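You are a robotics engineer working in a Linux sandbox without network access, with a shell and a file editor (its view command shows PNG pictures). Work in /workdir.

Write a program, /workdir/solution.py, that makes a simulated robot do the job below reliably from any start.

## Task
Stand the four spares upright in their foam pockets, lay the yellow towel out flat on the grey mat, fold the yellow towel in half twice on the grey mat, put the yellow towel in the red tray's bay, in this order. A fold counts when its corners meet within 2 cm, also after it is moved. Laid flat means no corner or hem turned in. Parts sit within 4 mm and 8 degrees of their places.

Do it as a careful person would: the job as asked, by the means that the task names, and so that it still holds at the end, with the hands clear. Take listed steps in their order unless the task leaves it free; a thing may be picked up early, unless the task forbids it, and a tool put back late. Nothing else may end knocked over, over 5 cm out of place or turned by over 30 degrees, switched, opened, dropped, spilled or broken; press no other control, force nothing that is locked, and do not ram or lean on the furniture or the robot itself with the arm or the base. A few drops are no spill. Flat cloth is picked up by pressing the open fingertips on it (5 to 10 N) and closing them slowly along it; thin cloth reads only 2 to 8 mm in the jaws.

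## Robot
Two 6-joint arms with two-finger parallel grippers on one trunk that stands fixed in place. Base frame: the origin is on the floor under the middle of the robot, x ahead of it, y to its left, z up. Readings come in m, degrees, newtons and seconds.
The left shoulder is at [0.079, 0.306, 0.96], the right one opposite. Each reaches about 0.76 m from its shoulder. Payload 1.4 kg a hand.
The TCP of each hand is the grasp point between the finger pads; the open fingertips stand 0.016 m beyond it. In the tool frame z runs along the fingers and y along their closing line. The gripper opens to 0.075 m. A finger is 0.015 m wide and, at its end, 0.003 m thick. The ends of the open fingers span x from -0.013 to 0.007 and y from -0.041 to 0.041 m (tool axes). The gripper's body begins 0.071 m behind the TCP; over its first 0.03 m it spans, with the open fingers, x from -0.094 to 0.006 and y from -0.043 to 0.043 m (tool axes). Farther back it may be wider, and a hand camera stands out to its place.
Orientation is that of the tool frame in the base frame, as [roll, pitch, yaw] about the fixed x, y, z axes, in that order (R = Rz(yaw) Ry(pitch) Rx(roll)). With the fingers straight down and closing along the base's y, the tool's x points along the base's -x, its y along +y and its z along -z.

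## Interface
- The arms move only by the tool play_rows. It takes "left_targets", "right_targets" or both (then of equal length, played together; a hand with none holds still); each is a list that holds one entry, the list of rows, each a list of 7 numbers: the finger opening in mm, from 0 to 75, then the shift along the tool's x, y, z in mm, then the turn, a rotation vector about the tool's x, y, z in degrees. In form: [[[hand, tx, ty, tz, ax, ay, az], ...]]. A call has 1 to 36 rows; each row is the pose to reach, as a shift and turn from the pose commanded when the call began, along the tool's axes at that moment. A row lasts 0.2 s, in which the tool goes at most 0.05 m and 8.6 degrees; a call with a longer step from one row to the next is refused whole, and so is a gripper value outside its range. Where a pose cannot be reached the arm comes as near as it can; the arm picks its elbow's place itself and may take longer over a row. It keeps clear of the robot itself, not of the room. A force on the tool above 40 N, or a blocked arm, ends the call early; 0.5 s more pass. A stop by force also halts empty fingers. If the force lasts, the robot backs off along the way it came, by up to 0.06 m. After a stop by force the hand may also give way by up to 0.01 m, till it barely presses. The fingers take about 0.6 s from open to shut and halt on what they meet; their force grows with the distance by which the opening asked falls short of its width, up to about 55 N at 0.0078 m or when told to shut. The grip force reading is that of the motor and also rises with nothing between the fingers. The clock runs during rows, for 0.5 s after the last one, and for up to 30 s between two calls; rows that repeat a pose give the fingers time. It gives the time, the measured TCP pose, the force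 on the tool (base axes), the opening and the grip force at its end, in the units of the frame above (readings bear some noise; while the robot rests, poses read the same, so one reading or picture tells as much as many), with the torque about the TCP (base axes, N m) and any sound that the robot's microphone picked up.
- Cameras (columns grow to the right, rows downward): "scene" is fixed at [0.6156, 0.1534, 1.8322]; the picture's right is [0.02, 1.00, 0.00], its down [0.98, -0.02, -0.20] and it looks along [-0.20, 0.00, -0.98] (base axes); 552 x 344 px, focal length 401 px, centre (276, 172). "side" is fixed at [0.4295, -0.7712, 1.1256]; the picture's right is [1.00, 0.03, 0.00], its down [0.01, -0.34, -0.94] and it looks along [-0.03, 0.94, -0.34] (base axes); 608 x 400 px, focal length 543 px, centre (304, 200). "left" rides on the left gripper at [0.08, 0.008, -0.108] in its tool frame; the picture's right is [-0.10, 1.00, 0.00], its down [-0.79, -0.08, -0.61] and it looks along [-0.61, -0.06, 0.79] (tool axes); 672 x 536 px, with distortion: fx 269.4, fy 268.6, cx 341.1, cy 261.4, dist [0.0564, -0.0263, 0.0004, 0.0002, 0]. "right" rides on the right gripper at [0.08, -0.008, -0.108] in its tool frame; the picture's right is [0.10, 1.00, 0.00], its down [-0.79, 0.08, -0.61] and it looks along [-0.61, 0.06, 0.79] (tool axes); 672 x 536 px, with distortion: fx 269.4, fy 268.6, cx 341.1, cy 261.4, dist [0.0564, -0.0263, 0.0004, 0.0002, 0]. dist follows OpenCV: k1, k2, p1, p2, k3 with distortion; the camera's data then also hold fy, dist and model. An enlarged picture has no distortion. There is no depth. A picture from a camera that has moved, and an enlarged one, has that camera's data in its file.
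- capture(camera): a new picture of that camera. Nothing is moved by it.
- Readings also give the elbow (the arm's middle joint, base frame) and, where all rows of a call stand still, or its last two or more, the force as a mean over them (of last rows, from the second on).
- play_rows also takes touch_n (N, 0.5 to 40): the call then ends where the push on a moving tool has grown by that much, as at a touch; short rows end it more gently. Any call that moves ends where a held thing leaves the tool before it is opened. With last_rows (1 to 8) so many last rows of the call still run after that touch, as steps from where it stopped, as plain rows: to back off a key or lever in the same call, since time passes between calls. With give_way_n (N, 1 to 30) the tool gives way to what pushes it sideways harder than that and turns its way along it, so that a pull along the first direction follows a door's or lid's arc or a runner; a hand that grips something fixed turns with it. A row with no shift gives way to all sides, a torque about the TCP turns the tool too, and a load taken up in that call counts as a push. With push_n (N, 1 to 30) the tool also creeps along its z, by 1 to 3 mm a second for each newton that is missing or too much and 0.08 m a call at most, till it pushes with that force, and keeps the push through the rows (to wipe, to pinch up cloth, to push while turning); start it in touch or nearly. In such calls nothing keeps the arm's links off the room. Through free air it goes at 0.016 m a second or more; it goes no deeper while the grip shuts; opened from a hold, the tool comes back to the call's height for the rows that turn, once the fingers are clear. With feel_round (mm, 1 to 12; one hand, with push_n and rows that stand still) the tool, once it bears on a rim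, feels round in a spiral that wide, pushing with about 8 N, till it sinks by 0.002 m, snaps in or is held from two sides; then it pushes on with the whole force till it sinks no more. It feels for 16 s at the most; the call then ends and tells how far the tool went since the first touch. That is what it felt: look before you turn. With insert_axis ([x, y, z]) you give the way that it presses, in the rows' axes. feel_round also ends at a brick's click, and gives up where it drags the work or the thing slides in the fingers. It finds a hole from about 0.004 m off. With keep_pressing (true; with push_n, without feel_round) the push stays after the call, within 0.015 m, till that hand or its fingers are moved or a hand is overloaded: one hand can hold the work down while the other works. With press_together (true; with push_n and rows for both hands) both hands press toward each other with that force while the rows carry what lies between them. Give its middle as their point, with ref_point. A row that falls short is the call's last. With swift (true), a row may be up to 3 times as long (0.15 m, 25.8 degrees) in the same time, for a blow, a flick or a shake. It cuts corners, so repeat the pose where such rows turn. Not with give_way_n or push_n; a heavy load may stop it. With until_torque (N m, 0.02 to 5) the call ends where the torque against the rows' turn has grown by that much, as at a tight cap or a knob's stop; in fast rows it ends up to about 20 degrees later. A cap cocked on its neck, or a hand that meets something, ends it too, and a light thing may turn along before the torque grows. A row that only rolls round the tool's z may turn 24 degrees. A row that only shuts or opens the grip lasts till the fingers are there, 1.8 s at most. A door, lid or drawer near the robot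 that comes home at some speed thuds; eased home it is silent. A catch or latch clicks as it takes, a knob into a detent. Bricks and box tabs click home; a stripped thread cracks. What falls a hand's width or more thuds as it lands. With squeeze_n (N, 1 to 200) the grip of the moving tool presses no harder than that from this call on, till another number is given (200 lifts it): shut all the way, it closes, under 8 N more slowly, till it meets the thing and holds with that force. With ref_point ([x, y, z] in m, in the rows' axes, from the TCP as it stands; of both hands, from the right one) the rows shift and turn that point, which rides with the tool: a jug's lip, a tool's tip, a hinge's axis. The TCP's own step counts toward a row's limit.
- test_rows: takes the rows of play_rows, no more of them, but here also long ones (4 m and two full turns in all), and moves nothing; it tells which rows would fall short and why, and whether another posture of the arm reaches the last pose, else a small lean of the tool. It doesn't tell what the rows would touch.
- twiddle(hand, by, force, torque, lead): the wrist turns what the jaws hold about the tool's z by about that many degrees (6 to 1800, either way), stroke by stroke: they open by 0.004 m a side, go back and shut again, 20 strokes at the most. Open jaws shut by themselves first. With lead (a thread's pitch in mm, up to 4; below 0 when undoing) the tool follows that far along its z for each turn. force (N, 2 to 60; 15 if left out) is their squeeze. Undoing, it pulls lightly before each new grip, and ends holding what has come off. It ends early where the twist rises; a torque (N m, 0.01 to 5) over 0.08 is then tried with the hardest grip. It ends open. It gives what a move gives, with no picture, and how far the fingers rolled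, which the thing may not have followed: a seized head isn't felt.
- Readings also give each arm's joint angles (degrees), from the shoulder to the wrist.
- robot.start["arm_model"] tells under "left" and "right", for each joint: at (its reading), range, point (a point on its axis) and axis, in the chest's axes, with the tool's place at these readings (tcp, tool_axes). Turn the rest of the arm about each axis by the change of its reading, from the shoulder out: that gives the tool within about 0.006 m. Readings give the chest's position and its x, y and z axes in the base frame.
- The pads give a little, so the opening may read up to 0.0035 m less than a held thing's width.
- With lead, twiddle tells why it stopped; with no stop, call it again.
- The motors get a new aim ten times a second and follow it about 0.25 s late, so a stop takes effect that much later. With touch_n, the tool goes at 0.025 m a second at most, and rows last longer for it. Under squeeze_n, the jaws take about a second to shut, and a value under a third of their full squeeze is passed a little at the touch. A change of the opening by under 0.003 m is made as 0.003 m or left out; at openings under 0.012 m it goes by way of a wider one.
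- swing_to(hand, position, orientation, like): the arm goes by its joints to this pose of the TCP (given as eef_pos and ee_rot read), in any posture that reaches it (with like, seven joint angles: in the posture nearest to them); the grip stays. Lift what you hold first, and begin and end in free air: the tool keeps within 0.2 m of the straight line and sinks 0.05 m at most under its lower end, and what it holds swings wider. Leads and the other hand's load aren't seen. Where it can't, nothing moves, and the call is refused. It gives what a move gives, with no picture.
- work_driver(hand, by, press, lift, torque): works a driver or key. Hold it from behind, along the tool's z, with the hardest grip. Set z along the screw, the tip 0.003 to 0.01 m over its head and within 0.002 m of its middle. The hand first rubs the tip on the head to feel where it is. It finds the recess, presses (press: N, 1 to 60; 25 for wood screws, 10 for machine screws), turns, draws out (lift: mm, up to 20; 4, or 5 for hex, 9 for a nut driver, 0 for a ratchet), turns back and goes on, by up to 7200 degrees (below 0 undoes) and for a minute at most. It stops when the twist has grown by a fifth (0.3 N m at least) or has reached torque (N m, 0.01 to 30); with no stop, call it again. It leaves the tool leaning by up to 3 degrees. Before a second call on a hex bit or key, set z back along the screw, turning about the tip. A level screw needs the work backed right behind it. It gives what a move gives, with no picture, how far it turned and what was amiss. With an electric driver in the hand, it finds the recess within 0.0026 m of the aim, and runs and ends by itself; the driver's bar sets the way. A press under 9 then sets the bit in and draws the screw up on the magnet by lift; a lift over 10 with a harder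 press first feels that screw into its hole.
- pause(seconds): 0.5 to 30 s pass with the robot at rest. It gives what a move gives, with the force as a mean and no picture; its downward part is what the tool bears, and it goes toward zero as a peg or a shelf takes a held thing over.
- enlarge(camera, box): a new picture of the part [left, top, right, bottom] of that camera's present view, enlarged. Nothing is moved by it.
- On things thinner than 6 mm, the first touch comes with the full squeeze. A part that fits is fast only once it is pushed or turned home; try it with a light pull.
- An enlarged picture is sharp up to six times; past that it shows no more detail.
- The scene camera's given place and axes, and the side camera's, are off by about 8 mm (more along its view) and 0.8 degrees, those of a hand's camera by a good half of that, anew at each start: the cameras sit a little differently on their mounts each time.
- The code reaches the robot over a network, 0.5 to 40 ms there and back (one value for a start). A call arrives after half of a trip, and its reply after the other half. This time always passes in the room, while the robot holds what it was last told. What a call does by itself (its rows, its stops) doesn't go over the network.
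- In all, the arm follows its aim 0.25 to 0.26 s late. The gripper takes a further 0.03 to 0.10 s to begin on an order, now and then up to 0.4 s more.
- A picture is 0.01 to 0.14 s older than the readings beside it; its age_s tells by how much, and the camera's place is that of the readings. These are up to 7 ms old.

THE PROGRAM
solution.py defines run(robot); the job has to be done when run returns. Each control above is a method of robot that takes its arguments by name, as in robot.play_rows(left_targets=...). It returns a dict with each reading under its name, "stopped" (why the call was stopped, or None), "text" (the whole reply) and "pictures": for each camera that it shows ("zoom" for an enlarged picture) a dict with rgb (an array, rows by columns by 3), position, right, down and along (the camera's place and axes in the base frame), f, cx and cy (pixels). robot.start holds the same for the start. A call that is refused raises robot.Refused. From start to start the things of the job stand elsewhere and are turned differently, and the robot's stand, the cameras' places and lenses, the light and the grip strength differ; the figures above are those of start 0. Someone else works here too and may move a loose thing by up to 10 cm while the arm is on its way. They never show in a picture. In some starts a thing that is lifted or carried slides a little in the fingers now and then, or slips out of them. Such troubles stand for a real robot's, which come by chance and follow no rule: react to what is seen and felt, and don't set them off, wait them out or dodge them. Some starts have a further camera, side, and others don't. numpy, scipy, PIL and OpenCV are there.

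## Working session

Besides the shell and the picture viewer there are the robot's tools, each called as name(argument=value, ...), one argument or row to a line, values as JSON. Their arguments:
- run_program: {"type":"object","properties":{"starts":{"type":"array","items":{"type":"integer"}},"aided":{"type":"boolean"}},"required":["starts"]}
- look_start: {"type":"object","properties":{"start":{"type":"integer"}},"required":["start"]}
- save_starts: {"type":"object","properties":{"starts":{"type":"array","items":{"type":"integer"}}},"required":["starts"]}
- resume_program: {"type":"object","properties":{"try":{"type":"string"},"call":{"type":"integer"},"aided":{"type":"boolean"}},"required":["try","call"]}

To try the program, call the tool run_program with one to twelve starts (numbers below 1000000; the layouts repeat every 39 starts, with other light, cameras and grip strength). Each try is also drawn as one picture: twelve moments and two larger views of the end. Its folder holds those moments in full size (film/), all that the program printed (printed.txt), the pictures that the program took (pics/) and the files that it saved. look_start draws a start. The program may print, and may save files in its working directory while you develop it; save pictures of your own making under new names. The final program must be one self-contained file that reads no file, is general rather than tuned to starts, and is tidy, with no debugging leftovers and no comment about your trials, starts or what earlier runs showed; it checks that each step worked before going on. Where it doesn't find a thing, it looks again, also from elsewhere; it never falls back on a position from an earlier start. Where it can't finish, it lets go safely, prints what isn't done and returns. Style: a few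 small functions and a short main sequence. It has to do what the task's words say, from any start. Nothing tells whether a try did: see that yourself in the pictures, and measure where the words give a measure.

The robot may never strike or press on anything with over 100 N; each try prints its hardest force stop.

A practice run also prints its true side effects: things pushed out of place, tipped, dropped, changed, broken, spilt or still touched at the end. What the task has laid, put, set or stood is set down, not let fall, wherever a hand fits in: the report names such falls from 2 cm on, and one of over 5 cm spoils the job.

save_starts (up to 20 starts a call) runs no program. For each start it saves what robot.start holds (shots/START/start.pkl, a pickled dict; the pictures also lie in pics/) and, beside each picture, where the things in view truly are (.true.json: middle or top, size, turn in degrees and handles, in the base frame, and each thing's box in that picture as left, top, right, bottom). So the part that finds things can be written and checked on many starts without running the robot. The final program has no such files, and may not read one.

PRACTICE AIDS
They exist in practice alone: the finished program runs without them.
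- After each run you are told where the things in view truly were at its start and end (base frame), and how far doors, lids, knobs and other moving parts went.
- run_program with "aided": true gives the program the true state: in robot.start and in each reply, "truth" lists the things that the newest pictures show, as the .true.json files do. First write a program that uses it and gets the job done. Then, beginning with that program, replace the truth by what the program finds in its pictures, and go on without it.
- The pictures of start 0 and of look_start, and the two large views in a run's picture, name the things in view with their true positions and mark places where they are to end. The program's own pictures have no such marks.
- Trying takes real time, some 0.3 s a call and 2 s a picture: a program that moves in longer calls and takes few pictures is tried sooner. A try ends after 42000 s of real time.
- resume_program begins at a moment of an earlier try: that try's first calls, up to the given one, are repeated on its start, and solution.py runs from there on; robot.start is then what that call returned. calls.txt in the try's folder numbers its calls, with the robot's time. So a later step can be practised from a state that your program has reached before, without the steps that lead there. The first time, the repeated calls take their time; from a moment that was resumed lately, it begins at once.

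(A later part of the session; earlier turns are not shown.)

```bash
cd /workdir && cat src/d_room.py src/e_spare_sight.py src/f_spare_plans.py
```

```text
# ---------------------------------------------------------------- room for the hands

@functools.cache
def hand_points(opening):
    """Points on the outside of a hand, in tool axes from the middle between its fingertips."""
    points = [[0.087 + a, b, -0.133 + c] for a, b, c in 0.017 * np.r_[np.eye(3), -np.eye(3)]]
    points += [[x, 0, -0.135] for x in (0.02, 0.045)]
    for up in (0.0, 0.008, 0.016, 0.026, 0.04, 0.056, 0.071):
        back, thick = np.interp(up, [0, 0.04, 0.058, 0.071], [0.009, 0.04, 0.06, 0.094]), 0.003 + 0.54 * up
        for x in np.linspace(0.007, -back, 2 + int(back / 0.012)):
            points += [[x, side * (opening / 2 + t), -up] for side in (-1, 1) for t in (0, thick / 2, thick)]
    points += [[x, y, -0.08] for x in (-0.094, -0.044, 0.006) for y in (-0.043, 0, 0.043)]
    points += [[-0.044 + 0.035 * a, 0.035 * b, -up] for a, b, _ in map(heading, range(6)) for up in (0.13, 0.19)]
    return np.array(points)


class Terrain:
    """A map of the heights on the bench."""

    STEP, MIDDLE, SIZE = 0.002, np.array([0.5, 0.1, TABLE]), (1.0, 1.6)

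    def __init__(self, bench, spares):
        self.grid = level_grid(self.MIDDLE, self.SIZE, self.STEP)
        self.table = Rect(bench.mat.point(TABLE_SHIFT, 0), bench.mat.yaw, TABLE_SIZE)
        walled = np.abs(self.table.local(self.grid)[..., 1]) > TABLE_SIZE[1] / 2 + 0.01
        self.tops = np.where(walled, TABLE + 0.17, TABLE).astype(np.float32)
        for rect in (bench.board, bench.tray, bench.foam, bench.bay, Rect(DECK_TOP * Z, 0, DECK_SIZE)):
            self.cover(rect.corners(), rect.centre[2])
        for spare in spares:
            self.cover(placed(bench.foam.pose, section(spare.size + 0.005) + spare.pocket * Y), POCKET_FLOOR)

    def cells(self, points):
        cells = np.rint((np.asarray(points)[..., :2] - self.grid[0, 0, :2]) / self.STEP).astype(np.int32)
        return np.clip(cells, 0, np.subtract(self.tops.shape, 1), dtype=np.int32)

    def cover(self, points, top):
        cv2.fillConvexPoly(self.tops, cv2.convexHull(self.cells(points)[:, ::-1].copy()), float(top))

    def heap_up(self, view, colour, height):
        """Adds the heaps of cloth of this colour that a view shows."""
        mask = (view.classes_at(view.project(self.grid + 0.015 * Z)) & colour > 0).astype(np.uint8)
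        mask = cv2.morphologyEx(mask, cv2.MORPH_CLOSE, np.ones((5, 5)))
        depth = cv2.distanceTransform(cv2.morphologyEx(mask, cv2.MORPH_OPEN, np.ones((13, 13))), cv2.DIST_L2, 3)
        self.tops = np.maximum(self.tops, TABLE + np.minimum(height, np.sqrt(depth * self.STEP * 2.2 * height)))

    def including(self, spares):
        terrain = copy.copy(self)
        terrain.tops = self.tops.copy()
        for points in (placed(spare.pose, spare.hull) for spare in spares if spare.pose):
            terrain.cover(points, points[:, 2].max())
        return terrain

    def at(self, points):
        cells = self.cells(points)
        return self.tops[cells[..., 0], cells[..., 1]]

    def gaps(self, points, margin=0.0):
        """How high points are above the highest ground within a margin."""
        shifts = margin * np.array([X, Y, -X, -Y]) if margin else [0.0]
        return points[..., 2] - np.max([self.at(points + shift) for shift in shifts], 0)

    def hides(self, points):
        return self.gaps(points, 0.006) < -0.004


# ---------------------------------------------------------------- finding the spares

POCKET_PLAY = 0.00186
FAIR_FIT, GOOD_FIT = 0.85, 1.3  # of at most 2
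HONEY, PRINTED = YELLOW | AMBER, UNSEEN << 1
POSTURES = ((0, 0), (0.26, 1), (0.4, 1), (np.pi / 2, 0), (np.pi / 2, 1), (np.pi, 0))  # lean, and whether it may vary


def section(size):
    """32 points anticlockwise round a circle or, if the size's sides differ, a rectangle."""
    ring = np.array([heading(k * np.pi / 16) for k in range(32)])
    return ring / (1 if size[0] == size[1] else np.abs(ring).max(1, keepdims=True)) * [size[0], size[1], 0] / 2


def edge_rows(starts, ends, inner, outer):
    return np.c_[(starts + ends) / 2, ends - starts, inner, outer]


def moved_edges(edges, pose):
    return np.c_[placed(pose, edges[:, :3]), edges[:, 3:6] @ pose[1].T, edges[:, 6:]]


def fit_pose(view, edges, pose, prior, reaches):
    """The pose near this one at which edge samples, given in its frame, fit the view; and the share that agrees.

    The reaches tell how far, in metres, each round of the fit looks for the edges."""
    def model(x):
        return view.pose, moved_edges(edges, shifted(pose, x, pose[0]))

    sight = (pose[0] - view.pose[0]) @ pose[1]
    change, _, agreeing = fit_edges(view, model, prior, np.int32(np.multiply(reaches, view.focal[0] / norm(sight)) + 2))
    lengths = np.linalg.norm(np.cross(edges[:, 3:6], sight), axis=1)
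    return shifted(pose, change, pose[0]), lengths[agreeing].sum() / lengths.sum()


def fit_foam(view, bench, spares, prior):
    """The foam's pose as its pockets and the tray round it show it, and the share of their edges that is seen."""
    for spare in spares:
        if spare.pose:
            hidden = cv2.convexHull(np.int32(view.project(placed(spare.pose, 1.04 * spare.hull))))
            cv2.fillConvexPoly(view.classes, hidden, UNSEEN)
    pose = bench.foam.pose
    edges = np.vstack([edge_rows(s.rim, np.roll(s.rim, -1, 0), [DULL] * 32, [DULL] * 32) for s in spares]
                      + [moved_edges(tray_edges(bench.tray, view.pose[0], 0.004), inverse(pose))])
    edges = edges[view.classes_at(view.project(placed(pose, edges[:, :3]))) != UNSEEN]
    if len(edges) < 20:
        raise Trouble("the foam is not in view")
    return fit_pose(view, edges, pose, prior, (0.006, 0.004, 0.002, 0.001, 0.0005))


class Spare:
    """A spare: its shape as a mesh of coloured faces, the place of its pocket, and where it was last seen.

    Its surfaces run from the middle of its foot to that of its top, each to a share of its width and height."""

    def __init__(self, name, size, pocket, marks, surfaces, squeeze, crest=0.0, reversible=False):
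        self.name, self.size, self.pocket, self.marks = name, np.array(size), pocket, marks
        self.squeeze, self.reversible, self.round, self.pose = squeeze, reversible, size[0] == size[1], None
        profile, colours = [np.zeros(2)], []
        for width, height, colour in surfaces:
            count = int(norm((profile[-1] - (width, height)) * [size[1] / 2, size[2]]) / 0.005) + 1
            profile += list(np.linspace(profile[-1], (width, height), count + 1)[1:])
            colours += [[colour] * 32] * count
        mesh = np.array([section(size) * width + (height - 0.5) * size[2] * Z for width, height in profile])
        self.quads = np.array([mesh[:-1], np.roll(mesh[:-1], -1, 1), np.roll(mesh[1:], -1, 1), mesh[1:]])
        self.middles = self.quads.mean(0)
        self.normals = np.cross(self.quads[2] - self.quads[0], self.quads[3] - self.quads[1]) / 2
        self.sure = np.array(colours)
        self.maybe = np.select([self.sure & PRINTED > 0, self.sure == HONEY], [ANY, HONEY | WOOD], self.sure)
        self.sure &= ANY
        self.vivid = self.sure[0, 0] & ~DULL
        self.hull = np.vstack([section(size)[::2] + up * Z for up in np.linspace(-0.5, 0.5, 4) * size[2]])
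        self.hull = np.vstack([self.hull, (size[2] / 2 + crest) * Z])
        self.rim = section(self.size + POCKET_PLAY) + pocket * Y

    def seat(self, foam):
        """The spare's pose in its pocket, from the pose of the foam's top."""
        return compose(foam, (np.array([0, self.pocket, POCKET_FLOOR - FOAM_TOP + self.size[2] / 2]), np.eye(3)))

    def is_seated(self, foam):
        if self.pose is None:
            return False
        off, R = compose(inverse(self.seat(foam)), self.pose)
        return norm(off[:2]) < 0.004 and off[2] < 0.007 and tilt(R[:, 2]) < 0.12 and (self.round or abs(R[0, 1]) < 0.12)

    def match(self, view, centres, turns, ground=None):
        """For each pose, the area of the faces that show in their colours less that of those that don't."""
        middles, normals = (v.reshape(-1, 3)[::3] for v in (self.middles, self.normals))
        sure, maybe = self.sure.ravel()[::3], self.maybe.ravel()[::3]
        sight = (view.pose[0] - centres)[:, None] @ turns - middles
        points = centres[:, None] + middles @ turns.transpose(0, 2, 1)
        area = ((sight * normals).sum(2) / np.linalg.norm(sight, axis=2)).clip(0)
        if ground:
            area[ground.hides(points)] = 0
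        classes = view.classes_at(view.project(points))
        return (area * (1 * (classes & sure > 0) - (classes & (maybe | UNSEEN) == 0))).sum(1), area @ (sure > 0)

    def likeness(self, view, ground, pose):
        gain, area = self.match(view, pose[0][None], pose[1][None], ground)
        return gain[0] / max(area[0], 1e-6)

    def search(self, view, seed, ground, lean, free):
        """The pose with this lean, resting on the ground near the seed, that best matches the view's colours."""
        random = np.random.default_rng(0)
        spins, azimuths = random.integers(0, 4, 240) * np.pi / 2, random.uniform(0, 2 * np.pi, 240)
        turns = Rotation.from_euler("zxz", np.c_[spins, np.full(240, lean), azimuths]).as_matrix()
        centres = seed + random.normal(0, 0.008, (240, 3))
        for scatter in (1.2, 0.8, 0.5, 0.3, 0.2, 0):
            centres[:, 2] -= ground.gaps(centres[:, None] + 0.9 * self.hull @ turns.transpose(0, 2, 1)).min(1) - 0.002
            best = np.tile(np.argsort(-self.match(view, centres, turns)[0])[:10], 12)
            nudges = random.normal(0, scatter, (120, 6)) * (np.arange(120) >= 10)[:, None]
            centres = centres[best] + 0.003 * nudges[:, :3]
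            turns = Rotation.from_rotvec([0.1 * free, 0.1 * free, 0.2] * nudges[:, 3:]).as_matrix() @ turns[best]
        return centres[0], turns[0]

    def edges(self, eye):
        """Samples of the outline, the borders between colours and the top's rim, for an eye in the spare's frame."""
        facing, rows = ((eye - self.middles) * self.normals).sum(2) > 0, []
        top = self.normals[..., 2] > 0.9 * np.linalg.norm(self.normals, axis=2)
        for k, shift in enumerate(((1, 0), (0, -1), (-1, 0), (0, 1))):
            starts, ends = self.quads[k], self.quads[(k + 1) % 4]
            open_to, sure, maybe, rim = (np.roll(v, shift, (0, 1)) for v in (facing, self.sure, self.maybe, top))
            border = (sure > 0) & (sure & self.sure == 0) | rim & ~top & (k == 2)
            outer = np.where(open_to, maybe, ANY & ~self.sure & ~self.vivid)
            shown = facing & (self.sure > 0) & (starts != ends).any(2) & (~open_to | border) & (outer > 0)
            rows.append(edge_rows(starts[shown], ends[shown], self.maybe[shown], outer[shown]))
        return np.vstack(rows)

    def fit(self, view, ground, pose, wobble):
        """A score for the pose near this one at which the spare's edges fit a close view, and that pose."""
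        for reaches in ((0.005, 0.004), (0.003, 0.002), (0.001, 0.0006, 0.0006)):
            edges = self.edges(placed(inverse(pose), view.pose[0]))
            edges = edges[~ground.hides(placed(pose, edges[:, :3]))]
            if len(edges) < 8:
                return 0.0, pose
            pose, support = fit_pose(view, edges, pose, spread(0.003, 0.003, 0.002, wobble), reaches)
        return support + self.likeness(view, ground, pose), pose

    def seek(self, view, ground, near, top):
        """The best fit of the spare near a point, where its top is expected in that direction."""
        fits = [(FAIR_FIT, None)]
        for lean, free in POSTURES:
            centre, found = self.search(view, near, ground, lean, free)
            for R in [found] + [found * [1, -1, -1]] * (lean == np.pi / 2):
                if R[:, 2] @ top > 0 or not self.reversible:
                    score, pose = self.fit(view, ground, (centre, R), [0.015 + 0.1 * free] * 2 + [0.1])
                    change = norm(pose[1][:, 2] - top)
                    fits.append((score - 0.05 * free - 0.02 * change - min(0.1, 0.3 * change), pose))
        note("   find", self.name, near, [(round(np.degrees(tilt(f[1][1][:, 2]))), round(float(f[0]), 2)) for f in fits[1:]])  #dbg
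        return max(fits, key=first)

    def find_again(self, view, ground):
        self.pose = self.seek(view, ground, self.pose[0], self.pose[1][:, 2])[1]
        return self.pose is not None

    def sightings(self, view, ground, others):
        """Places on the table, away from the others, where a wide view may show the spare; the likeliest first."""
        grid, found = level_grid(ground.table.centre + 0.03 * Z, ground.table.size - 0.04, 0.003), []
        masks = [(view.classes_at(view.project(grid)) & mark > 0).astype(np.float32) for mark in self.marks]
        peaks = np.max([cv2.GaussianBlur(m, (0, 0), 3.5) - 2 * cv2.GaussianBlur(m, (0, 0), 12) for m in masks], 0)
        for _ in range(8):
            for point in others:
                peaks[np.linalg.norm((grid - point)[..., :2], axis=2) < 0.028] = -1
            others = [grid.reshape(-1, 3)[peaks.argmax()]]
            poses = [self.search(view, others[0], ground, lean, 0) for lean in (0, np.pi / 2)]
            found.append(max(((self.likeness(view, ground, pose), pose[0]) for pose in poses), key=first))
        return [centre for likeness, centre in sorted(found, key=first, reverse=True)
                if likeness > 0.3 and ground.table.outside(centre) < -0.015]


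def make_spares():
    box = [(1, 0, GREEN), (1, 1, GREEN), (0.9, 1, GREEN), (0, 1, GREEN | PRINTED)]
    jar = [(1, 0, HONEY), (1, 0.705, HONEY), (1.005, 1, WHITE), (0.8, 1, WHITE), (0, 1, WHITE | PRINTED)]
    reel = [(1, 0, BLUE), (1, 0.06, BLUE), (1, 0.8, PRINTED), (1, 0.94, ANY & ~BLUE), (1, 1, BLUE), (0, 1, BLUE)]
    capacitor = [(1.02, 0, WHITE), (1.02, 0.98, WHITE), (0.91, 1.01, WHITE), (0, 1.01, DARK)]
    return [Spare("crimp box", (0.052, 0.028, 0.032), -0.028, [GREEN], box, 20),
            Spare("flux jar", (0.042, 0.042, 0.0333), 0.030, [WHITE, WHITE | AMBER], jar, 30),
            Spare("solder reel", (0.036, 0.036, 0.034), 0.084, [BLUE, BLUE | NAVY], reel, 30, reversible=True),
            Spare("capacitor", (0.030, 0.030, 0.050), -0.082, [WHITE, WHITE | DARK], capacitor, 30, crest=0.006)]


# ---------------------------------------------------------------- planning a spare's move

YAWS = np.array([turn(Z * k * np.pi / 12) for k in range(24)])


def awkwardness(arm, points, turns):
    """How hard poses are for an arm, by their reach, their lean and the roll of the wrist."""
    out = (points - arm.base) * [1, 1, 0]
    reach = np.linalg.norm(out, axis=-1, keepdims=True)
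    lean = np.clip(3.7 * (reach - 0.45), 0, 0.8)
    slant = np.linalg.norm(turns[..., 2] - np.sin(lean) * out / reach + np.cos(lean) * Z, axis=-1)
    roll = 1 + (turns[..., 0] * out / reach).sum(-1)
    return slant + 0.15 * roll ** 2 + 4 * (np.abs(reach[..., 0] - 0.36) - 0.1).clip(0)


def grasps(spare):
    """Poses of the fingertips in the spare's frame that come from above, with their prices and widths."""
    up = spare.pose[1][2]
    for closing in YAWS @ heading(bearing(np.cross(up, Z))) if spare.round else (X, Y, -X, -Y):
        for pitch in np.arange(-16, 16) * np.pi / 16:
            R = hand_down(closing, pitch)
            if abs(closing @ up) < 0.35 and R[:, 2] @ up < -0.55:
                depths = [(0, spare.size[2] - 0.027 if abs(pitch) < 0.3 else 0.011)]
                for price, depth in depths + [(0.5, 0.004)] * int(up[2] > 0.5):
                    middle = np.clip(-3 * R[2, 2], -1, 1) * (spare.size[2] / 2 - depth) * Z
                    yield price, (middle + R @ [0.002, 0, 0.008], R), norm(spare.size * closing)


def spots(rig, spare, ground, hand, handy):
    """Clear level places on the mat and in the bay, with their prices; handy ones are in the right hand's reach."""
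    grid = level_grid(rig.bench.mat.centre - 0.1 * Y, (0.39, 0.72), 0.015).reshape(-1, 3)
    tops = ground.at(grid[:, None] + np.vstack([section((size, size)) for size in (0.03, 0.06, 0.09)]))
    grid[:, 2] = tops.min(1)
    reach, passing = (np.linalg.norm((grid - rig.arm[h].base)[:, :2], axis=1) for h in (hand, "right"))
    prices = (np.linalg.norm(grid - spare.pose[0], axis=1) + 4 * (np.abs(reach - 0.36) - 0.06).clip(0)
              + 4 * (0.28 - grid[:, 0]).clip(0) + (passing > 0.47) * (99 if handy else 0.5) + 99 * (passing < 0.22)
              + 99 * (np.ptp(tops, axis=1) > 0.001) + 99 * (grid[:, 2] > BAY_FLOOR + 0.001)
              + (grid[:, 2] > TABLE + 0.001) * (0.3 if spare.pose[1][2, 2] > 0.8 else 0.8))
    for _ in range(8):
        best = prices.argmin()
        if prices[best] < 99:
            yield grid[best], prices[best]
        prices[np.linalg.norm(grid - grid[best], axis=1) < 0.04] = 99


class Move:
    """A way for a hand to take a spare, and to put it in its "pocket", "stand" it or "lay" it somewhere else."""

    def __init__(self, rig, spare, hand, aim):
        self.rig, self.spare, self.hand, self.aim, self.arm = rig, spare, hand, aim, rig.arm[hand]
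        self.ground = rig.terrain.including([other for other in rig.spares if other is not spare])
        self.grasp = self.target = self.width = self.opening = None

    def room(self, pose, opening, margin):
        return self.ground.gaps(placed(pose, hand_points(round(opening, 3))), margin).min()

    def holds(self, steady):
        """The best ways to take the spare; with steady, near to how the hand is turned now."""
        ways = []
        for price, grasp, width in grasps(self.spare):
            pose = compose(self.spare.pose, grasp)
            price += awkwardness(self.arm, *pose) + abs(pose[1][2, 1]) + steady * norm(pose[1] - self.arm.pose[1]) / 2
            if price < 3 and (self.aim != "pocket" or grasp[1][2, 2] < -0.97):
                for play, margin, extra in ((0.02, 0.008, 0), (0.014, 0.004, 0.25), (0.008, 0.002, 0.6)):
                    if self.room(pose, width + play, margin) > 0.001:
                        ways.append((price + extra, grasp, width, width + play))
                        break
        ways.sort(key=first)
        return [way for way in ways[:80] if self.arm.reaches(compose(self.spare.pose, way[1]))]

    def targets(self, grasp, places):
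        """Poses in which the spare, held like this, could be set down, with their prices."""
        rest = np.eye(3)
        if self.aim == "lay":
            rest = aligned(-at_height(grasp[1][:, 2], 0), Z)
        turns = self.rig.bench.foam.axes @ YAWS[::12 if self.aim == "pocket" and not self.spare.round else 1] @ rest
        for place, price in places:
            centre = place - (self.spare.hull @ rest[2]).min() * Z
            prices = price + awkwardness(self.arm, centre + turns @ grasp[0], turns @ grasp[1])
            prices += 2 * turns[:, :, 2] @ unit(at_height(centre - self.arm.base, 0))
            yield from ((p, (centre, R)) for p, R in zip(prices, turns))

    def choose(self, holds, least_room=0.001):
        """Settles on the easiest of these holds together with a target; tells whether there is one."""
        places = [(at_height(self.rig.bench.foam.point(0, self.spare.pocket), POCKET_FLOOR), 0)]
        if self.aim != "pocket" and holds:
            places = list(spots(self.rig, self.spare, self.ground, self.hand, self.spare.pose[1][2, 2] > 0.8))
        ways = [(hold[0] + price, target, hold) for hold in holds for price, target in self.targets(hold[1], places)]
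        tries = 0
        for _, target, (_, grasp, width, opening) in sorted(ways, key=first)[:4000]:
            pose = compose(target, grasp)
            if tries < 120 and self.room(pose, width + 0.008, 0.002 if self.aim == "pocket" else 0.01) > least_room:
                tries += 1
                if self.arm.reaches(pose):
                    self.grasp, self.target, self.width, self.opening = grasp, target, width, opening
                    note("plan", self.spare.name, self.hand, self.aim, f"price {_:.2f} tries {tries} pick tilt {np.degrees(tilt(-compose(self.spare.pose, grasp)[1][:, 2])):.0f} place tilt {np.degrees(tilt(-pose[1][:, 2])):.0f} open {opening - width:.3f}", target[0])  #dbg
                    return True
        return False

    def has_target(self):
        """Settles on a target that suits the way in which the spare is held; tells whether there is one."""
        return any(self.choose([(0, self.grasp, self.width, self.opening)], room) for room in (0.001, -0.004))

    def route(self):
        """Poses that carry the spare low over the bench, round what stands high, to just above its target."""
        chain, start, end = self.arm.true, self.arm.pose[0], raised(compose(self.target, self.grasp), 0.03)
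        shares = np.linspace(0, 1, int(norm(end[0] - start) / 0.04) + 3)[1:]
        turns = [chain.pose(self.arm.q + share * (chain.solve(end) - self.arm.q))[0][1] for share in shares]
        body = np.vstack([hand_points(round(self.width, 3)), placed(inverse(self.grasp), self.spare.hull)])
        routes = []
        for bend in np.linspace(-0.6, 0.6, 13):
            line = at_height(end[0] - start, 0)
            points = start + np.outer(shares, end[0] - start) + np.outer(np.sin(np.pi * shares), np.cross(line, Z) * bend)
            lifts = (0.015 - self.ground.gaps(points[:, None] + body @ np.transpose(turns, (0, 2, 1)), 0.015).min(1)).clip(0)
            points[:, 2] += ndimage.maximum_filter1d(lifts, 3)
            risk = (np.abs(np.linalg.norm((points - self.arm.base)[:, :2], axis=1) - 0.38) - 0.14).clip(0)
            risk += (self.ground.table.outside(points) + 0.05).clip(0)
            routes.append((points[:, 2].mean() + 2 * risk.mean() + 0.02 * abs(bend), list(zip(points, turns))))
        route = min(routes, key=first)[1]
        return [(at_height(start, max(start[2], route[0][0][2])), self.arm.pose[1])] + route


def plan_move(rig, spare, near=None):
    """The move that takes the spare furthest on its way to its pocket, if there is one; near is a hand above it."""
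    hands = sorted(HANDS, key=lambda hand: norm(rig.arm[hand].base - spare.pose[0]))
    aims = ("stand",) if spare.pose[1][2, 2] > 0.8 else ("stand", "lay")
    for aim, hand in [("pocket", "right")] + [(aim, hand) for aim in aims for hand in hands]:
        move = Move(rig, spare, hand, aim)
        if move.choose(move.holds(steady=hand == near)):
            return move
    raise Trouble(f"the {spare.name} cannot be taken where it lies")
```

```bash
cd /workdir && cat src/g_spare_moves.py dev/aid.py dev/head.py
```

```text
# ---------------------------------------------------------------- moving the spares

def places_to_look(rig, spare, last, wide):
    """Where a spare may be: where it last was, then where scene views of the board and beyond suggest."""
    others, bench = [s.pose[0] for s in rig.spares if s.pose], rig.bench
    if last:
        yield last[0]
    for centre in (bench.board.centre, None, bench.mat.centre, bench.tray.centre):
        view = wide if centre is None else rig.overview(centre, 0.23)
        yield from spare.sightings(view, rig.terrain, others)[:3]


def locate(rig, spare, last, wide):
    """The pose of a spare as close scene views show it, or None."""
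    board, best, tried = rig.bench.board, (0, None), []
    for near in places_to_look(rig, spare, last, wide):
        if all(norm(near - place) > 0.01 for place in tried):
            tried.append(near)
            top = unit(Z + unit(at_height(near - board.point(np.clip(board.local(near)[0], -0.1, 0.1), 0), 0)))
            best = max(best, spare.seek(rig.overview(near, 0.07), rig.terrain, near, top), key=first)
            if best[0] > GOOD_FIT:
                break
    return best[1]


def locate_from_hands(rig, spare):
    """The pose of a spare as the hands' cameras see it from a few places above the bench, or None."""
    for hand, ahead, aside in (("left", 0.3, 0.1), ("left", 0.3, -0.15), ("right", 0.3, 0.15), ("right", 0.3, -0.1)):
        rig.park([OTHER[hand]])
        rig.travel({hand: (at_height(rig.arm[hand].base + [ahead, aside, 0], 1.0), hand_down(Y))})
        view = rig.look(hand)
        places = spare.sightings(view, rig.terrain, [s.pose[0] for s in rig.spares if s.pose])
        pose = max((spare.seek(view, rig.terrain, near, Z) for near in places), key=first, default=(0, None))[1]
        if pose:
            return pose
    return None


def survey(rig):
    """Maps the bench and finds the spares; returns those that are not in their pockets."""
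    rig.park()
    bench, wide = rig.bench, rig.overview(rig.bench.mat.centre, 0.5)
    bench.follow(wide)
    close, rig.terrain = rig.overview(bench.foam.centre, 0.13), Terrain(bench, rig.spares)
    last = {spare: spare.pose for spare in rig.spares}
    for spare in rig.spares:
        spare.pose = spare.seat(bench.foam.pose)
        if spare.likeness(close, rig.terrain, spare.pose) < 0.2 or not spare.find_again(close, rig.terrain):
            spare.pose = None
    (centre, R), share = fit_foam(close, bench, rig.spares, spread(0.003, 0.003, 1e-4, 1e-4, 1e-4, 0.01))
    note("survey foam", ((centre - bench.foam.centre) * 1000).round(1), round(share, 2))  #dbg
    bench.tray = Rect(at_height(centre - FOAM_SHIFT * R[:, 0], TRAY_RIM), bearing(R[:, 0]), TRAY_SIZE)
    rig.terrain = Terrain(bench, rig.spares)
    rig.terrain.heap_up(wide, YELLOW, 0.075)
    rig.terrain.heap_up(wide, NAVY, 0.14)
    for spare in rig.spares:
        spare.pose = spare.pose or locate(rig, spare, last[spare], wide)
    for spare in rig.spares:
        spare.pose = spare.pose or locate_from_hands(rig, spare)
    tell(rig, "survey")  #dbg
    return [spare for spare in rig.spares if not spare.is_seated(bench.foam.pose)]


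def close_look(rig, hand, centre, radius=0.055):
    return rig.enlarge(hand, rig.look(hand), centre, radius)


def way_up(pose, height):
    """The pose of a hand that is drawn back by this much, upward between the planes of its fingers."""
    closing = pose[1][:, 1]
    return pose[0] + height * unit(Z - closing[2] * closing), pose[1]


def approach(rig, spare):
    """Brings a hand above the spare and looks at it until the plan holds; returns the move."""
    move = plan_move(rig, spare)
    for _ in range(4):
        hand, aimed = move.hand, compose(spare.pose, move.grasp)
        rig.park([OTHER[hand]])
        rig.arm[hand].opening = move.opening
        rig.travel({hand: way_up(aimed, 0.05)})
        if not spare.find_again(close_look(rig, hand, spare.pose[0]), rig.terrain):
            break
        tell(rig, "approach", spare)  #dbg
        move = plan_move(rig, spare, near=hand)
        goal = compose(spare.pose, move.grasp)
        if move.hand == hand and norm(goal[0] - aimed[0]) < 0.015 and norm(goal[1] - aimed[1]) < 0.6:
            return move
    raise Trouble(f"the {spare.name} is not where it was seen")


def holds_spare(arm):
    return arm.opening == 0 and arm.width > 0.02


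def look_at_hold(move, radius=0.055):
    """Measures how the spare sits in the fingers, where it may have slid or swung; returns the view."""
    arm, spare = move.arm, move.spare
    if not holds_spare(arm):
        raise Trouble(f"the {spare.name} is not in the fingers")
    view = close_look(move.rig, move.hand, compose(arm.pose, inverse(move.grasp))[0], radius)
    expected, pad = compose(arm.pose, inverse(move.grasp)), placed(arm.pose, -0.008 * Z)
    best = FAIR_FIT, expected
    for swing, slide in itertools.product((0, 0.3, -0.3, 0.7, -0.7), (0, 0.007, -0.007)):
        guess = shifted(expected, np.r_[-slide * Z, swing * arm.pose[1][:, 1]], pad)
        best = max(best, spare.fit(view, move.rig.terrain, guess, [0.06] * 3), key=first)
        if best[0] > 1.5:
            break
    spare.pose = best[1]
    move.grasp, move.width = compose(inverse(spare.pose), arm.pose), arm.width
    note("   hold", round(best[0], 2), (arm.pose[1].T @ (spare.pose[0] - expected[0]) * 1000).round(1), np.degrees(arm.pose[1].T @ angle_of(spare.pose[1] @ expected[1].T)).round(1), arm.width); tell(move.rig, "hold", spare)  #dbg
    return view


def pick_up(move):
    rig, hand, goal = move.rig, move.hand, compose(move.spare.pose, move.grasp)
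    rig.move({hand: [way_up(goal, 0.025), goal]}, step=0.015, opening=move.opening)
    rig.settle({hand: goal}, 0.004, 1)
    if norm(move.arm.pose[0] - goal[0]) > 0.008:
        raise Trouble(f"the fingers did not get round the {move.spare.name}")
    rig.grip([hand], 0.0, squeeze_n=move.spare.squeeze)
    move.grasp = compose(inverse(move.spare.pose), move.arm.pose)
    move.grasp[0][:] -= move.grasp[1][:, 1] * (move.grasp[1][:, 1] @ move.grasp[0])
    rig.lift([hand], 0.022, step=0.012)
    look_at_hold(move)


def release(move, play):
    move.rig.grip([move.hand], min(0.075, move.arm.width + play))
    move.rig.lift([move.hand], 0.05, step=0.02)


def set_down(move):
    """Sets the spare down on a clear place, and looks how it has come to rest."""
    rig, hand, spare = move.rig, move.hand, move.spare
    if not move.has_target():
        raise Trouble(f"there is no place for the {spare.name} as it is held")
    rig.move({hand: move.route()}, step=0.042)
    look_at_hold(move)
    goal = compose(move.target, move.grasp)
    rig.move({hand: [raised(goal, 0.008), raised(goal, -0.002)]}, step=0.008)
    rig.settle({hand: raised(goal, -0.002)}, 0.004, 1)
    spare.pose = compose(move.arm.pose, inverse(move.grasp))
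    release(move, 0.014)
    spare.find_again(close_look(rig, hand, spare.pose[0]), rig.terrain)
    tell(rig, "released", spare)  #dbg


def way_in(move, foam, toe):
    """Poses of the hand that lean the spare over a point of its foot's edge, the toe, dip that into the pocket,
    slide it against the pocket's wall, stand the spare up about it and push it home."""
    spare, poses = move.spare, []
    centre, R = compose(spare.seat(foam), (0 * Z, move.rig.bench.foam.axes.T @ move.target[1]))
    pivot, axis = centre + R @ (toe - spare.size[2] / 2 * Z), R @ np.cross(Z, unit(toe / spare.size ** 2))
    B, D, O, L = P["back"], P["dip"], P["over"], P["lean"]
    for ahead, up, lean in ((-B, 0.007, L), (-B, -D, L), (O, -D, L), (O, -D - 0.001, 0.7 * L), (O, -D - 0.002, 0.4 * L),
                            (0.7 * O, -D - 0.003, 0.15 * L), (0.4 * O, -D - 0.005, 0), (0, -0.018, 0)):
        shift = (FOAM_TOP - POCKET_FLOOR + up) * Z + ahead * R @ (2 * toe / spare.size)
        poses.append(compose(shifted((centre, R), np.r_[shift, lean * axis], pivot), move.grasp))
    return poses


def toes(move):
    """The points of the foot's edge with which the hand can lead the spare into its pocket, the best first."""
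    found = []
    for toe in section(move.spare.size)[4::8] if not move.spare.round else section(move.spare.size)[::4]:
        dipped = way_in(move, move.rig.bench.foam.pose, toe)[1]
        if move.room(dipped, move.width, 0.002) > -0.002 and move.arm.reaches(dipped, 0.035):
            found.append((P["order"](), toe))
    return [toe for _, toe in sorted(found, key=first)]


def see_foam(move):
    """The foam's pose, from a view that also shows how the spare is held."""
    view = look_at_hold(move, 0.075)
    foam, share = fit_foam(view, move.rig.bench, move.rig.spares, spread(0.003, 0.003, 0.001, 0.003, 0.003, 0.008))
    note("   line", round(share, 2), "foam", ((foam[0] - move.rig.bench.foam.centre) * 1000).round(1))  #dbg
    if share < 0.15:
        raise Trouble("the foam is not where it was seen")
    return foam


def insert(move):
    """Leads the spare into its pocket and lets go once it is seen to stand there; tells whether it does."""
    rig, hand, spare = move.rig, move.hand, move.spare
    for attempt in range(TRIALS):
        new_trial()  #dbg
        choices = toes(move) if move.has_target() else []
        if not choices:
            break
        toe = choices[attempt % len(choices)]
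        rig.move({hand: move.route() + way_in(move, rig.bench.foam.pose, toe)[:1]}, step=0.042)
        way = way_in(move, see_foam(move), toe)
        before = move.grasp  #dbg
        rig.move({hand: way}, step=0.003)
        foam = see_foam(move)
        trial_report(move, foam, toe, way, before, len(choices))  #dbg
        if spare.is_seated(foam) and attempt >= MIN_TRIALS - 1:
            release(move, 0.009)
            return True
        rig.lift([hand], 0.028, step=0.01)
    return False


def seat_spare(rig, spare):
    """Moves the spare, from one hand to the other and upright as needed, until it stands in its pocket."""
    for _ in range(6):
        if not spare.pose:
            break
        move = approach(rig, spare)
        try:
            pick_up(move)
            if move.aim == "pocket":
                if insert(move):
                    return
                move.aim = "stand"
            set_down(move)
        except Trouble:
            abandon(move)
            raise
    raise Trouble(f"the {spare.name} did not get to its pocket")


def abandon(move):
    """Sets a spare that is still held down on what lies under it, and takes the hand away."""
    if holds_spare(move.arm):
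        points = placed(compose(move.arm.pose, inverse(move.grasp)), move.spare.hull)
        move.rig.lift([move.hand], -move.ground.gaps(points).min(), step=0.008)
    release(move, max(0.01, move.width - move.arm.width))


def stand_spares(rig):
    """Stands every spare in its pocket; tells whether they all are."""
    failures = dict.fromkeys(rig.spares, 0)
    for _ in range(12):
        loose = survey(rig)
        if not loose:
            return True
        if rig.t > LIMIT: return False  #dbg
        for spare in sorted(loose, key=lambda s: (s.pose is None, failures[s])):
            try:
                seat_spare(rig, spare)
            except Trouble as trouble:
                print("Trying again:", trouble)
                note("TROUBLE", rig.t, trouble)  #dbg
                failures[spare] += 1
                break
            if rig.t > LIMIT: break  #dbg
    return not survey(rig)
LOOKS=True
def which(robot):
    import glob,json
    f=robot.start['pictures']['scene']['position']
    for d in glob.glob('/workdir/shots/*/pics/000_scene.json'):
        if np.allclose(json.load(open(d))['position'],f,atol=1e-4): return int(d.split('/')[3])
def to_bench(rig,P):
    M=np.array(rig.truth['grey mat']['top']); return rig.bench.mat.centre+(np.array(P)-M)@rig.bench.mat.axes.T
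def report(rig,o):
    b=o.box(); s=f"box {(b.size*1000).round()} at {((b.centre-rig.bench.mat.centre)[:2]*1000).round()} yaw {np.degrees(b.yaw):.1f} area {o.area/np.prod(TOWEL_SIZE):.3f}"
    t=getattr(rig,'truth',{}).get('yellow towel')
    if t:
        C=to_bench(rig,t['own_corners']); s+=f" TRUE {np.round((C-rig.bench.mat.centre)*1000).astype(int).tolist()} open {t['lies_open']} d01,12,23,30,02,13={[round(1000*norm((C[i]-C[j])[:2])) for i,j in ((0,1),(1,2),(2,3),(3,0),(0,2),(1,3))]}"
    note('TOWEL',rig.kept,rig.t,s)
def rel(rig,p): return np.round((p-rig.bench.mat.centre)*1000).astype(int).tolist()
def glance(rig,tag):
    rig.call('enlarge',camera='scene',box=[0,0,*rig.scene['rgb'].shape[1::-1]])
    t=getattr(rig,'truth',{}).get('yellow towel')
    if t: note('GLANCE',tag,rig.t,rel(rig,to_bench(rig,t['own_corners'])),{h:(rel(rig,a.pose[0]),a.width) for h,a in rig.arm.items() if a.opening==0})
def true_part(rig,name):
    t=rig.truth[name]; return to_bench(rig,t['centre']),t
LIMIT=600; TRIALS=4; MIN_TRIALS=1; RNG=np.random.default_rng(); P=dict(back=.004,dip=.004,over=.006,lean=.19,order=RNG.random,gap=.005,press=7.0,loose=.001,tab1=.018,short1=.012,reach1=.235,arch1=((.2,.5),(.5,.48),(.78,.3),(.93,.15)),lean1=.5,end1=.011,
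  inset2=.05,tab2=.024,short2=.016,aside2=0.0,reach2=.33,arch2=((.2,.3),(.5,.5),(.75,.38),(.93,.14)),lean2=.7,end2=.017,
  at3=0.0,tab3=.036,scoop=.7,lean3=.2,goal3=.015,laying=((.98,1.08),(.85,.95),(.5,.66),(.12,.28),(0,.1)),pat=.016,patn=5.0,hold=6,under=.012,excess=.022,fill=.86)
TN={'crimp box':'crimp box','flux jar':'flux jar','solder reel':'small solder reel','capacitor':'white run capacitor'}
def tell(rig,tag,spare=None):
    for s in [spare] if spare else rig.spares:
        t=getattr(rig,'truth',{}).get(TN[s.name]); line=f"{tag} {s.name} t={rig.t} "
        if s.pose: line+=f"at {s.pose[0].round(3)} tilt {np.degrees(tilt(s.pose[1][:,2])):.1f} seat {((s.pose[0]-s.seat(rig.bench.foam.pose)[0])*1000).round(1)} {s.is_seated(rig.bench.foam.pose)}"
        else: line+='NOT FOUND'
        if t and 'grey mat' in rig.truth:
            c=to_bench(rig,t['centre']); line+=f" | true tilt {t['tilt']} foot {t['foot_top_z'][0]}"
            line+=f" err {((s.pose[0]+s.pose[1][:,2]*(.003 if s.name=='capacitor' else 0)-c)*1000).round(1)}" if s.pose else f" at {c}"
        note('SPARE',line)
def new_trial():
    if MIN_TRIALS>1: P.update(back=RNG.choice([.003,.005]),dip=RNG.choice([.003,.005]),over=RNG.choice([.004,.009]),lean=RNG.choice([.14,.22]))
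def trial_report(move,foam,toe,way,before,n):
    s,a=move.spare,move.arm; off,R=compose(inverse(s.seat(foam)),s.pose); w=move.target[1]@unit(toe); t=getattr(move.rig,'truth',{}).get(TN[s.name],{})
    note('TRIAL',s.name.split()[-1],'ok' if s.is_seated(foam) else 'BAD',f"true {t.get('foot_top_z',[0])[0]} {t.get('tilt')} back {P['back']} dip {P['dip']} over {P['over']} lean {P['lean']} sq {s.squeeze} dirtool {np.degrees(bearing(a.pose[1].T@w)):.0f} dirout {np.degrees((bearing(w)-bearing(a.pose[0]-a.base)+np.pi)%(2*np.pi)-np.pi):.0f} n {n} dz {1000*(a.pose[0]-way[-1][0])[2]:.1f} off {(off*1000).round(1)} tilt {np.degrees(tilt(R[:,2])):.1f} yaw {np.degrees(np.arcsin(R[0,1])):.1f} slip {np.degrees(norm(angle_of(before[1].T@move.grasp[1])[:2])):.1f}")
def revive(robot,run,n):
    """A rig for a resumed try, from the n-th kept view of that run."""
    k=pickle.load(open(glob.glob(f'/workdir/runs/{run}/v{n:03d}_*.pkl')[0],'rb')); now=robot.start; r=copy.copy(robot)
    class R:
        start=pickle.load(open(f"/workdir/shots/{run.split('start')[1]}/start.pkl",'rb'))
        def __getattr__(s,name): return getattr(robot,name)
    rig=Rig(R()); B=rig.bench=Bench.__new__(Bench); B.eye=k['bench']['eye']; rig.kept=n; rig.truth=k['truth']; rig.t=k['t']
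    for name in ('mat','tray','board'): setattr(B,name,Rect(*k['bench'][name]))
    v=View(rig.scene,B.eye); B.grey=v.find_grey(B.mat.centre,0.42)
    for h,a in rig.arm.items():
        a.error=k['arms'][h]['error']; a.true=Chain(a.start,h,a.error[:12]); a.doubt=spread([.005]*6,[.002]*3,[.002]*3,[.0005]*3,[.002]*3)
    rig.call('pause',seconds=0.5)
    for h,a in rig.arm.items():
        p,Rm=a.command=raised(a.reading,0.005); a.opening=a.width
        rig.call('swing_to',hand=h,position=(p-FINGERTIP*Rm[:,2]).tolist(),like=a.angles,orientation=Rotation.from_matrix(Rm).as_euler('xyz',degrees=True).tolist()); a.aim=a.pose; a.q_seen=a.q
    rig.terrain=Terrain(B,rig.spares); return rig
import glob, traceback
for _f in sorted(glob.glob('/workdir/src/[a-z]_*.py'))+['/workdir/dev/aid.py']: exec(compile(open(_f).read(),_f,'exec'))
```

```bash
cd /workdir && cat src/h_outline.py src/i_cloth.py
```

```text
# ---------------------------------------------------------------- the towel's outline

TOWEL_SIZE = (0.275, 0.37)
LAYER = 0.003


class Corner:
    """A point of the outline, the two edges that leave it, and how far it is from a crisp right angle."""

    def __init__(self, point, edges, flaw):
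        self.point, self.edges, self.flaw = point, edges, flaw
        self.inward = unit(edges[0] + edges[1])


class Outline:
    """The outline of the towel in a view, as points every 2 mm, anticlockwise."""

    def __init__(self, view, height=TABLE + LAYER):
        mask = cv2.morphologyEx((view.classes == YELLOW).astype(np.uint8), cv2.MORPH_OPEN, np.ones((3, 3)))
        mask = cv2.resize(cv2.GaussianBlur(mask * 255, (0, 0), 0.7), None, fx=3, fy=3)
        contours = cv2.findContours((mask > 128).astype(np.uint8), cv2.RETR_EXTERNAL, cv2.CHAIN_APPROX_NONE)[0]
        if not contours:
            raise Trouble("the towel is not in view")
        pixels = (max(contours, key=cv2.contourArea)[:, 0] - 1) / 3
        ring = ndimage.gaussian_filter1d(view.on_level(pixels, height), 2, axis=0, mode="wrap")
        area = np.cross(ring, np.roll(ring, -1, 0))[:, 2].sum() / 2
        ring, self.area = ring[::int(np.sign(area))], abs(area)
        way = np.r_[0, np.cumsum(np.linalg.norm(np.diff(ring, axis=0), axis=1))]
        self.points = np.transpose([np.interp(np.arange(0, way[-1], 0.002), way, c) for c in ring.T])
        self.view, self.centre = view, self.points.mean(0)

    def corners(self):
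        """The outline's jutting points, the crispest first."""
        def edge(sign):
            near, middle, far = (np.roll(self.points, -sign * k, 0) for k in (3, 11, 20))
            along = (far - near) / np.linalg.norm(far - near, axis=1, keepdims=True).clip(1e-6)
            return along, sum(np.abs(np.cross(along, p - near)[:, 2]) for p in (middle, self.points))

        (ahead, bend_ahead), (behind, bend_behind) = edge(1), edge(-1)
        angle = np.arctan2(np.cross(ahead, behind)[:, 2], (ahead * behind).sum(1)) % (2 * np.pi)
        flaw = np.abs(angle - np.pi / 2) / 0.3 + (bend_ahead + bend_behind) / 0.006
        best = (flaw == ndimage.minimum_filter1d(flaw, 21, mode="wrap")) & (angle < 2.6)
        found = [Corner(self.points[i], (ahead[i], behind[i]), flaw[i]) for i in np.flatnonzero(best)]
        return sorted(found, key=lambda corner: corner.flaw)

    def bulk(self, point):
        """How much of the ground round a point the towel covers."""
        near = level_grid(point, (0.2, 0.2), 0.005)
        near = near[np.linalg.norm(near - point, axis=2) < 0.1]
        return np.mean(self.view.classes_at(self.view.project(near)) == YELLOW)

    def tip(self, outward):
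        return self.points[(self.points @ outward).argmax()]

    def nearest(self, point):
        return self.points[np.linalg.norm(self.points - point, axis=1).argmin()]

    def box(self):
        """The smallest rectangle round the outline, with its first axis nearest to x."""
        centre, size, degrees = cv2.minAreaRect(self.points[:, :2].astype(np.float32) * 1000)
        quarters = round(degrees / 90)
        size = np.roll(size, quarters) / 1000
        return Rect([*np.divide(centre, 1000), self.centre[2]], np.radians(degrees - 90 * quarters), size)

    def exposure(self, corner, edge):
        """How much of the hem that leaves a corner along this edge can be followed in the picture, from 0 to 1."""
        along, aside = np.arange(0.02, 0.2, 0.002), np.arange(-22, 23) * 0.001
        grid = corner.point + along[:, None, None] * edge + aside[None, :, None] * np.cross(Z, edge)
        tone = self.view.sample(self.view.tone, self.view.project(grid))
        shade = ndimage.gaussian_filter(tone[..., 2] + 0.3 * tone[..., 1], (2.5, 0.5))
        line, step = np.abs(shade - ndimage.median_filter(shade, (1, 13))), np.abs(np.gradient(shade, axis=1))
        total = -300 * np.abs(aside)
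        for i, evidence in enumerate(np.minimum(np.maximum(line, 2 * step) / 0.07, 1)):
            total = evidence + (np.maximum(total, ndimage.maximum_filter1d(total, 3) - 0.3) if i % 2 else total)
        return total.max() / len(along)


# ---------------------------------------------------------------- taking cloth

INSET = 0.014  # how far from a corner its hem is pinched


def leaning(R, toward, lean):
    """A hand that is turned so that its fingers point this much more toward a level direction."""
    return turn(np.cross(toward, Z) * lean) @ R


class Pinch:
    """A way to take a hem: one finger on the mat outside it, the other pressing on the cloth, tab beyond it.

    The hand's camera is to point to the side of camera if it can. In a steady pinch the hand follows the
    closing, so that the pressing finger keeps its place and shifts no layer of the cloth; with scoop it also
    leans over by up to that much, so that the other finger stays on the mat and gets under all the layers."""

    def __init__(self, rig, hand, hem, inward, camera=None, layers=1, tab=0.024, steady=False, scoop=0.0, cost=0.0):
        arm, gap = rig.arm[hand], P["gap"] if steady else 0.011
        self.hand, self.tab, self.steady, self.scoop, self.cost = hand, tab, steady, scoop, np.inf
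        self.inward, self.thickness = unit(at_height(inward, 0)), layers * LAYER + P["loose"] * (layers > 1)
        self.hem = at_height(hem, rig.terrain.at(hem + 0.01 * self.inward))
        camera, ways = arm.base - self.hem if camera is None else camera, []
        for closing in (self.inward, -self.inward):
            wrong_side = hand_down(closing)[:, 0] @ camera < 0
            for pitch, lean in itertools.product(np.arange(-5, 6) * 0.14, (0, 0.1, 0.2, -0.1)):
                price = cost + abs(pitch) + (lean if scoop and lean > 0 else 3 * abs(lean)) + wrong_side
                ways.append((price, closing, pitch, lean + np.arctan2(self.thickness, tab + gap)))
        for price, self.closing, self.pitch, self.lean in sorted(ways, key=first):
            self.opening = (tab + gap) / np.cos(self.lean)
            pose = self.pose()
            room = rig.terrain.gaps(placed(pose, hand_points(round(self.opening, 3))), 0.002).min()
            if room > -0.006 and arm.reaches(pose) and arm.reaches((pose[0] + 0.02 * (self.inward + Z), pose[1]), 0.06):
                self.cost = price
                break

    def pose(self, width=1.0):
        """The hand's pose when the fingers have closed to this width."""
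        width = np.clip(width, 0.006, self.opening) if self.steady else self.opening
        lean = np.clip(np.arcsin(min(1, self.thickness / width)), self.lean, max(self.lean, self.scoop))
        up = max(np.sin(lean) * width / 2, self.thickness - np.sin(lean) * width / 2) + abs(np.sin(self.pitch)) * 0.008
        return (self.hem + self.inward * (self.tab - np.cos(lean) * width / 2) + up * Z,
                leaning(hand_down(self.closing, self.pitch), self.inward, lean))

    def check(self, view):
        """Makes sure by the hand's view that the towel is still there; a steady pinch takes its hem from it."""
        steps = np.arange(-0.025, 0.025, 0.0005)
        yellow = view.classes_at(view.project(self.hem + LAYER * Z + np.outer(steps, self.inward))) == YELLOW
        note("   hem", round(steps[yellow.argmax()] * 1000, 1), yellow.mean().round(2))  #dbg
        if not yellow.any() or self.steady and yellow.all():
            raise Trouble("the towel is not where it was seen")
        if self.steady and abs(steps[yellow.argmax()]) < 0.012:
            self.hem = self.hem + steps[yellow.argmax()] * self.inward


def hem_pinch(rig, hand, corner, edge, **options):
    """The pinch of one of a corner's edges, close to the corner."""
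    inward = corner.inward - edge * (corner.inward @ edge)
    return Pinch(rig, hand, corner.point + INSET * edge, inward, **options)


def corner_pinch(rig, hand, corner):
    """The easiest way for this hand to take the corner."""
    ways = [Pinch(rig, hand, corner.point, corner.inward, tab=0.03)]
    if ways[0].cost > 0.3:
        ways += [hem_pinch(rig, hand, corner, edge, cost=0.15) for edge in corner.edges]
    return min(ways, key=lambda pinch: pinch.cost)


def holds_cloth(arm):
    return arm.opening == 0 and arm.width > 0.0009


def check_hold(rig, hands):
    if not all(holds_cloth(rig.arm[hand]) for hand in hands):
        raise Trouble("the towel is not in the fingers")


def close_on_cloth(rig, pinches):
    """Presses the open fingers down and closes them slowly."""
    steps = int((max(pinch.opening for pinch in pinches) - 0.014) / 0.004) + 1
    press = np.r_[0.5, 0.85, np.linspace(0.9, 1.1, steps + 4)][:, None] * -P["press"] * Z
    paths, openings = {}, {}
    for pinch in pinches:
        arm = rig.arm[pinch.hand]
        lower = min(0, (arm.pose[0] - pinch.pose()[0])[2]) - 0.0015
        widths = np.r_[[pinch.opening] * 2, np.linspace(pinch.opening, 0.014, steps + 1), 0, 0, 0]
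        paths[pinch.hand] = [arm.true.solve(raised(pinch.pose(w), lower), arm.q, arm.true.safe) for w in widths]
        openings[pinch.hand] = widths
    rig.play(paths, openings, {hand: press for hand in paths})
    rig.grip(list(paths), 0.0, squeeze_n=200)


def take(rig, *pinches):
    """Carries out pinches and lifts the cloth a little."""
    if any(pinch.cost == np.inf for pinch in pinches):
        raise Trouble("the towel's hem cannot be reached")

    def above(height):
        return {pinch.hand: raised(pinch.pose(), height) for pinch in pinches}

    for pinch in pinches:
        rig.arm[pinch.hand].opening = pinch.opening
        note("pinch", pinch.hand, rel(rig, pinch.hem), pinch.inward, round(pinch.cost, 2), pinch.steady, pinch.tab, "pitch", round(np.degrees(pinch.pitch)), "lean", round(np.degrees(pinch.lean)))  #dbg
    rig.travel(above(0.06), squeeze_n=200)
    for pinch in pinches:
        pinch.check(rig.look(pinch.hand))
    rig.move(above(0.025), step=0.025)
    rig.settle(above(0.025), 0.004, 1)
    if any(norm(rig.arm[hand].pose[0] - goal[0]) > 0.02 for hand, goal in above(0.025).items()):
        raise Trouble("the hand did not get to the towel's hem")
    rig.move(above(0.0), step=0.007)
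    if LOOKS and pinches[0].steady: [rig.look(p.hand) for p in pinches]  #dbg
    close_on_cloth(rig, pinches)
    if LOOKS and pinches[0].steady: [rig.look(p.hand) for p in pinches]; glance(rig, "closed")  #dbg
    rig.move({p.hand: (rig.arm[p.hand].pose[0] + 0.03 * Z + 0.012 * p.inward, p.pose(0)[1]) for p in pinches}, 0.015)
    if not all(holds_cloth(rig.arm[pinch.hand]) for pinch in pinches):
        rig.move(above(0.012), step=0.015)
        let_go(rig, {pinch.hand: -pinch.inward for pinch in pinches})
        raise Trouble("the pinch missed the towel")


def carry(rig, ways, step=0.03):
    if rig.move(ways, step):
        check_hold(rig, ways)
        raise Trouble("a move with the towel was stopped")
    check_hold(rig, ways)


def let_go(rig, outward):
    """Opens the hands a little and takes them up and outward, so that the ends that they held lie down."""
    rig.grip(list(outward), max(rig.arm[hand].width for hand in outward) + 0.013)
    ways = {}
    for hand, direction in outward.items():
        p, R = rig.arm[hand].pose[0], rig.arm[hand].aim[1]
        back = unit(Z + max(0.0, direction @ R[:, 2] / R[2, 2]) * direction)
        ways[hand] = [(p + out * direction + up * back, R) for out, up in ((0.008, 0.014), (0.02, 0.035), (0.02, 0.06))]
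    rig.move(ways, step=0.015)


def put_down(rig):
    """Lowers whatever part of the towel is still held onto the middle of the mat, and lets go."""
    holding = [hand for hand in HANDS if holds_cloth(rig.arm[hand])]
    for hand in holding[:1]:
        rig.grip([OTHER[hand]], 0.03)
        rig.park([OTHER[hand]])
        (p, R), middle = rig.arm[hand].pose, work_centre(rig) - 0.03 * X
        rig.move({hand: [(at_height(p, max(p[2], TABLE + 0.3)), R), (middle - 0.08 * SIDE[hand] * Y + 0.42 * Z, R),
                         (middle + 0.12 * SIDE[hand] * Y + 0.025 * Z, R)]})
        let_go(rig, {hand: SIDE[hand] * Y})


def work_centre(rig):
    """Where the towel is to lie: on the mat, between the tray and the board, as near the robot as there is room."""
    bench = rig.bench
    near = max(0.30, bench.mat.corners()[:, 0].min() + 0.02)
    right, left = bench.tray.corners()[:, 1].max(), bench.board.corners()[:, 1].min()
    y = max((right + left) / 2, min(right + 0.045 + TOWEL_SIZE[1] / 2, left - 0.012 - TOWEL_SIZE[1] / 2))
    return np.array([near + TOWEL_SIZE[0] / 2, y, TABLE])


def see_towel(rig, free=HANDS):
    """Parks the free hands and finds the towel's outline, in a view that holds all of it."""
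    rig.park(free)
    outline = Outline(rig.overview(work_centre(rig) - 0.03 * X, 0.27))
    if not outline.view.holds(outline.view.project(outline.points), 3).all():
        outline = Outline(rig.overview(Outline(rig.overview(work_centre(rig), 0.5)).box().centre, 0.27))
    report(rig, outline)  #dbg
    return outline
```

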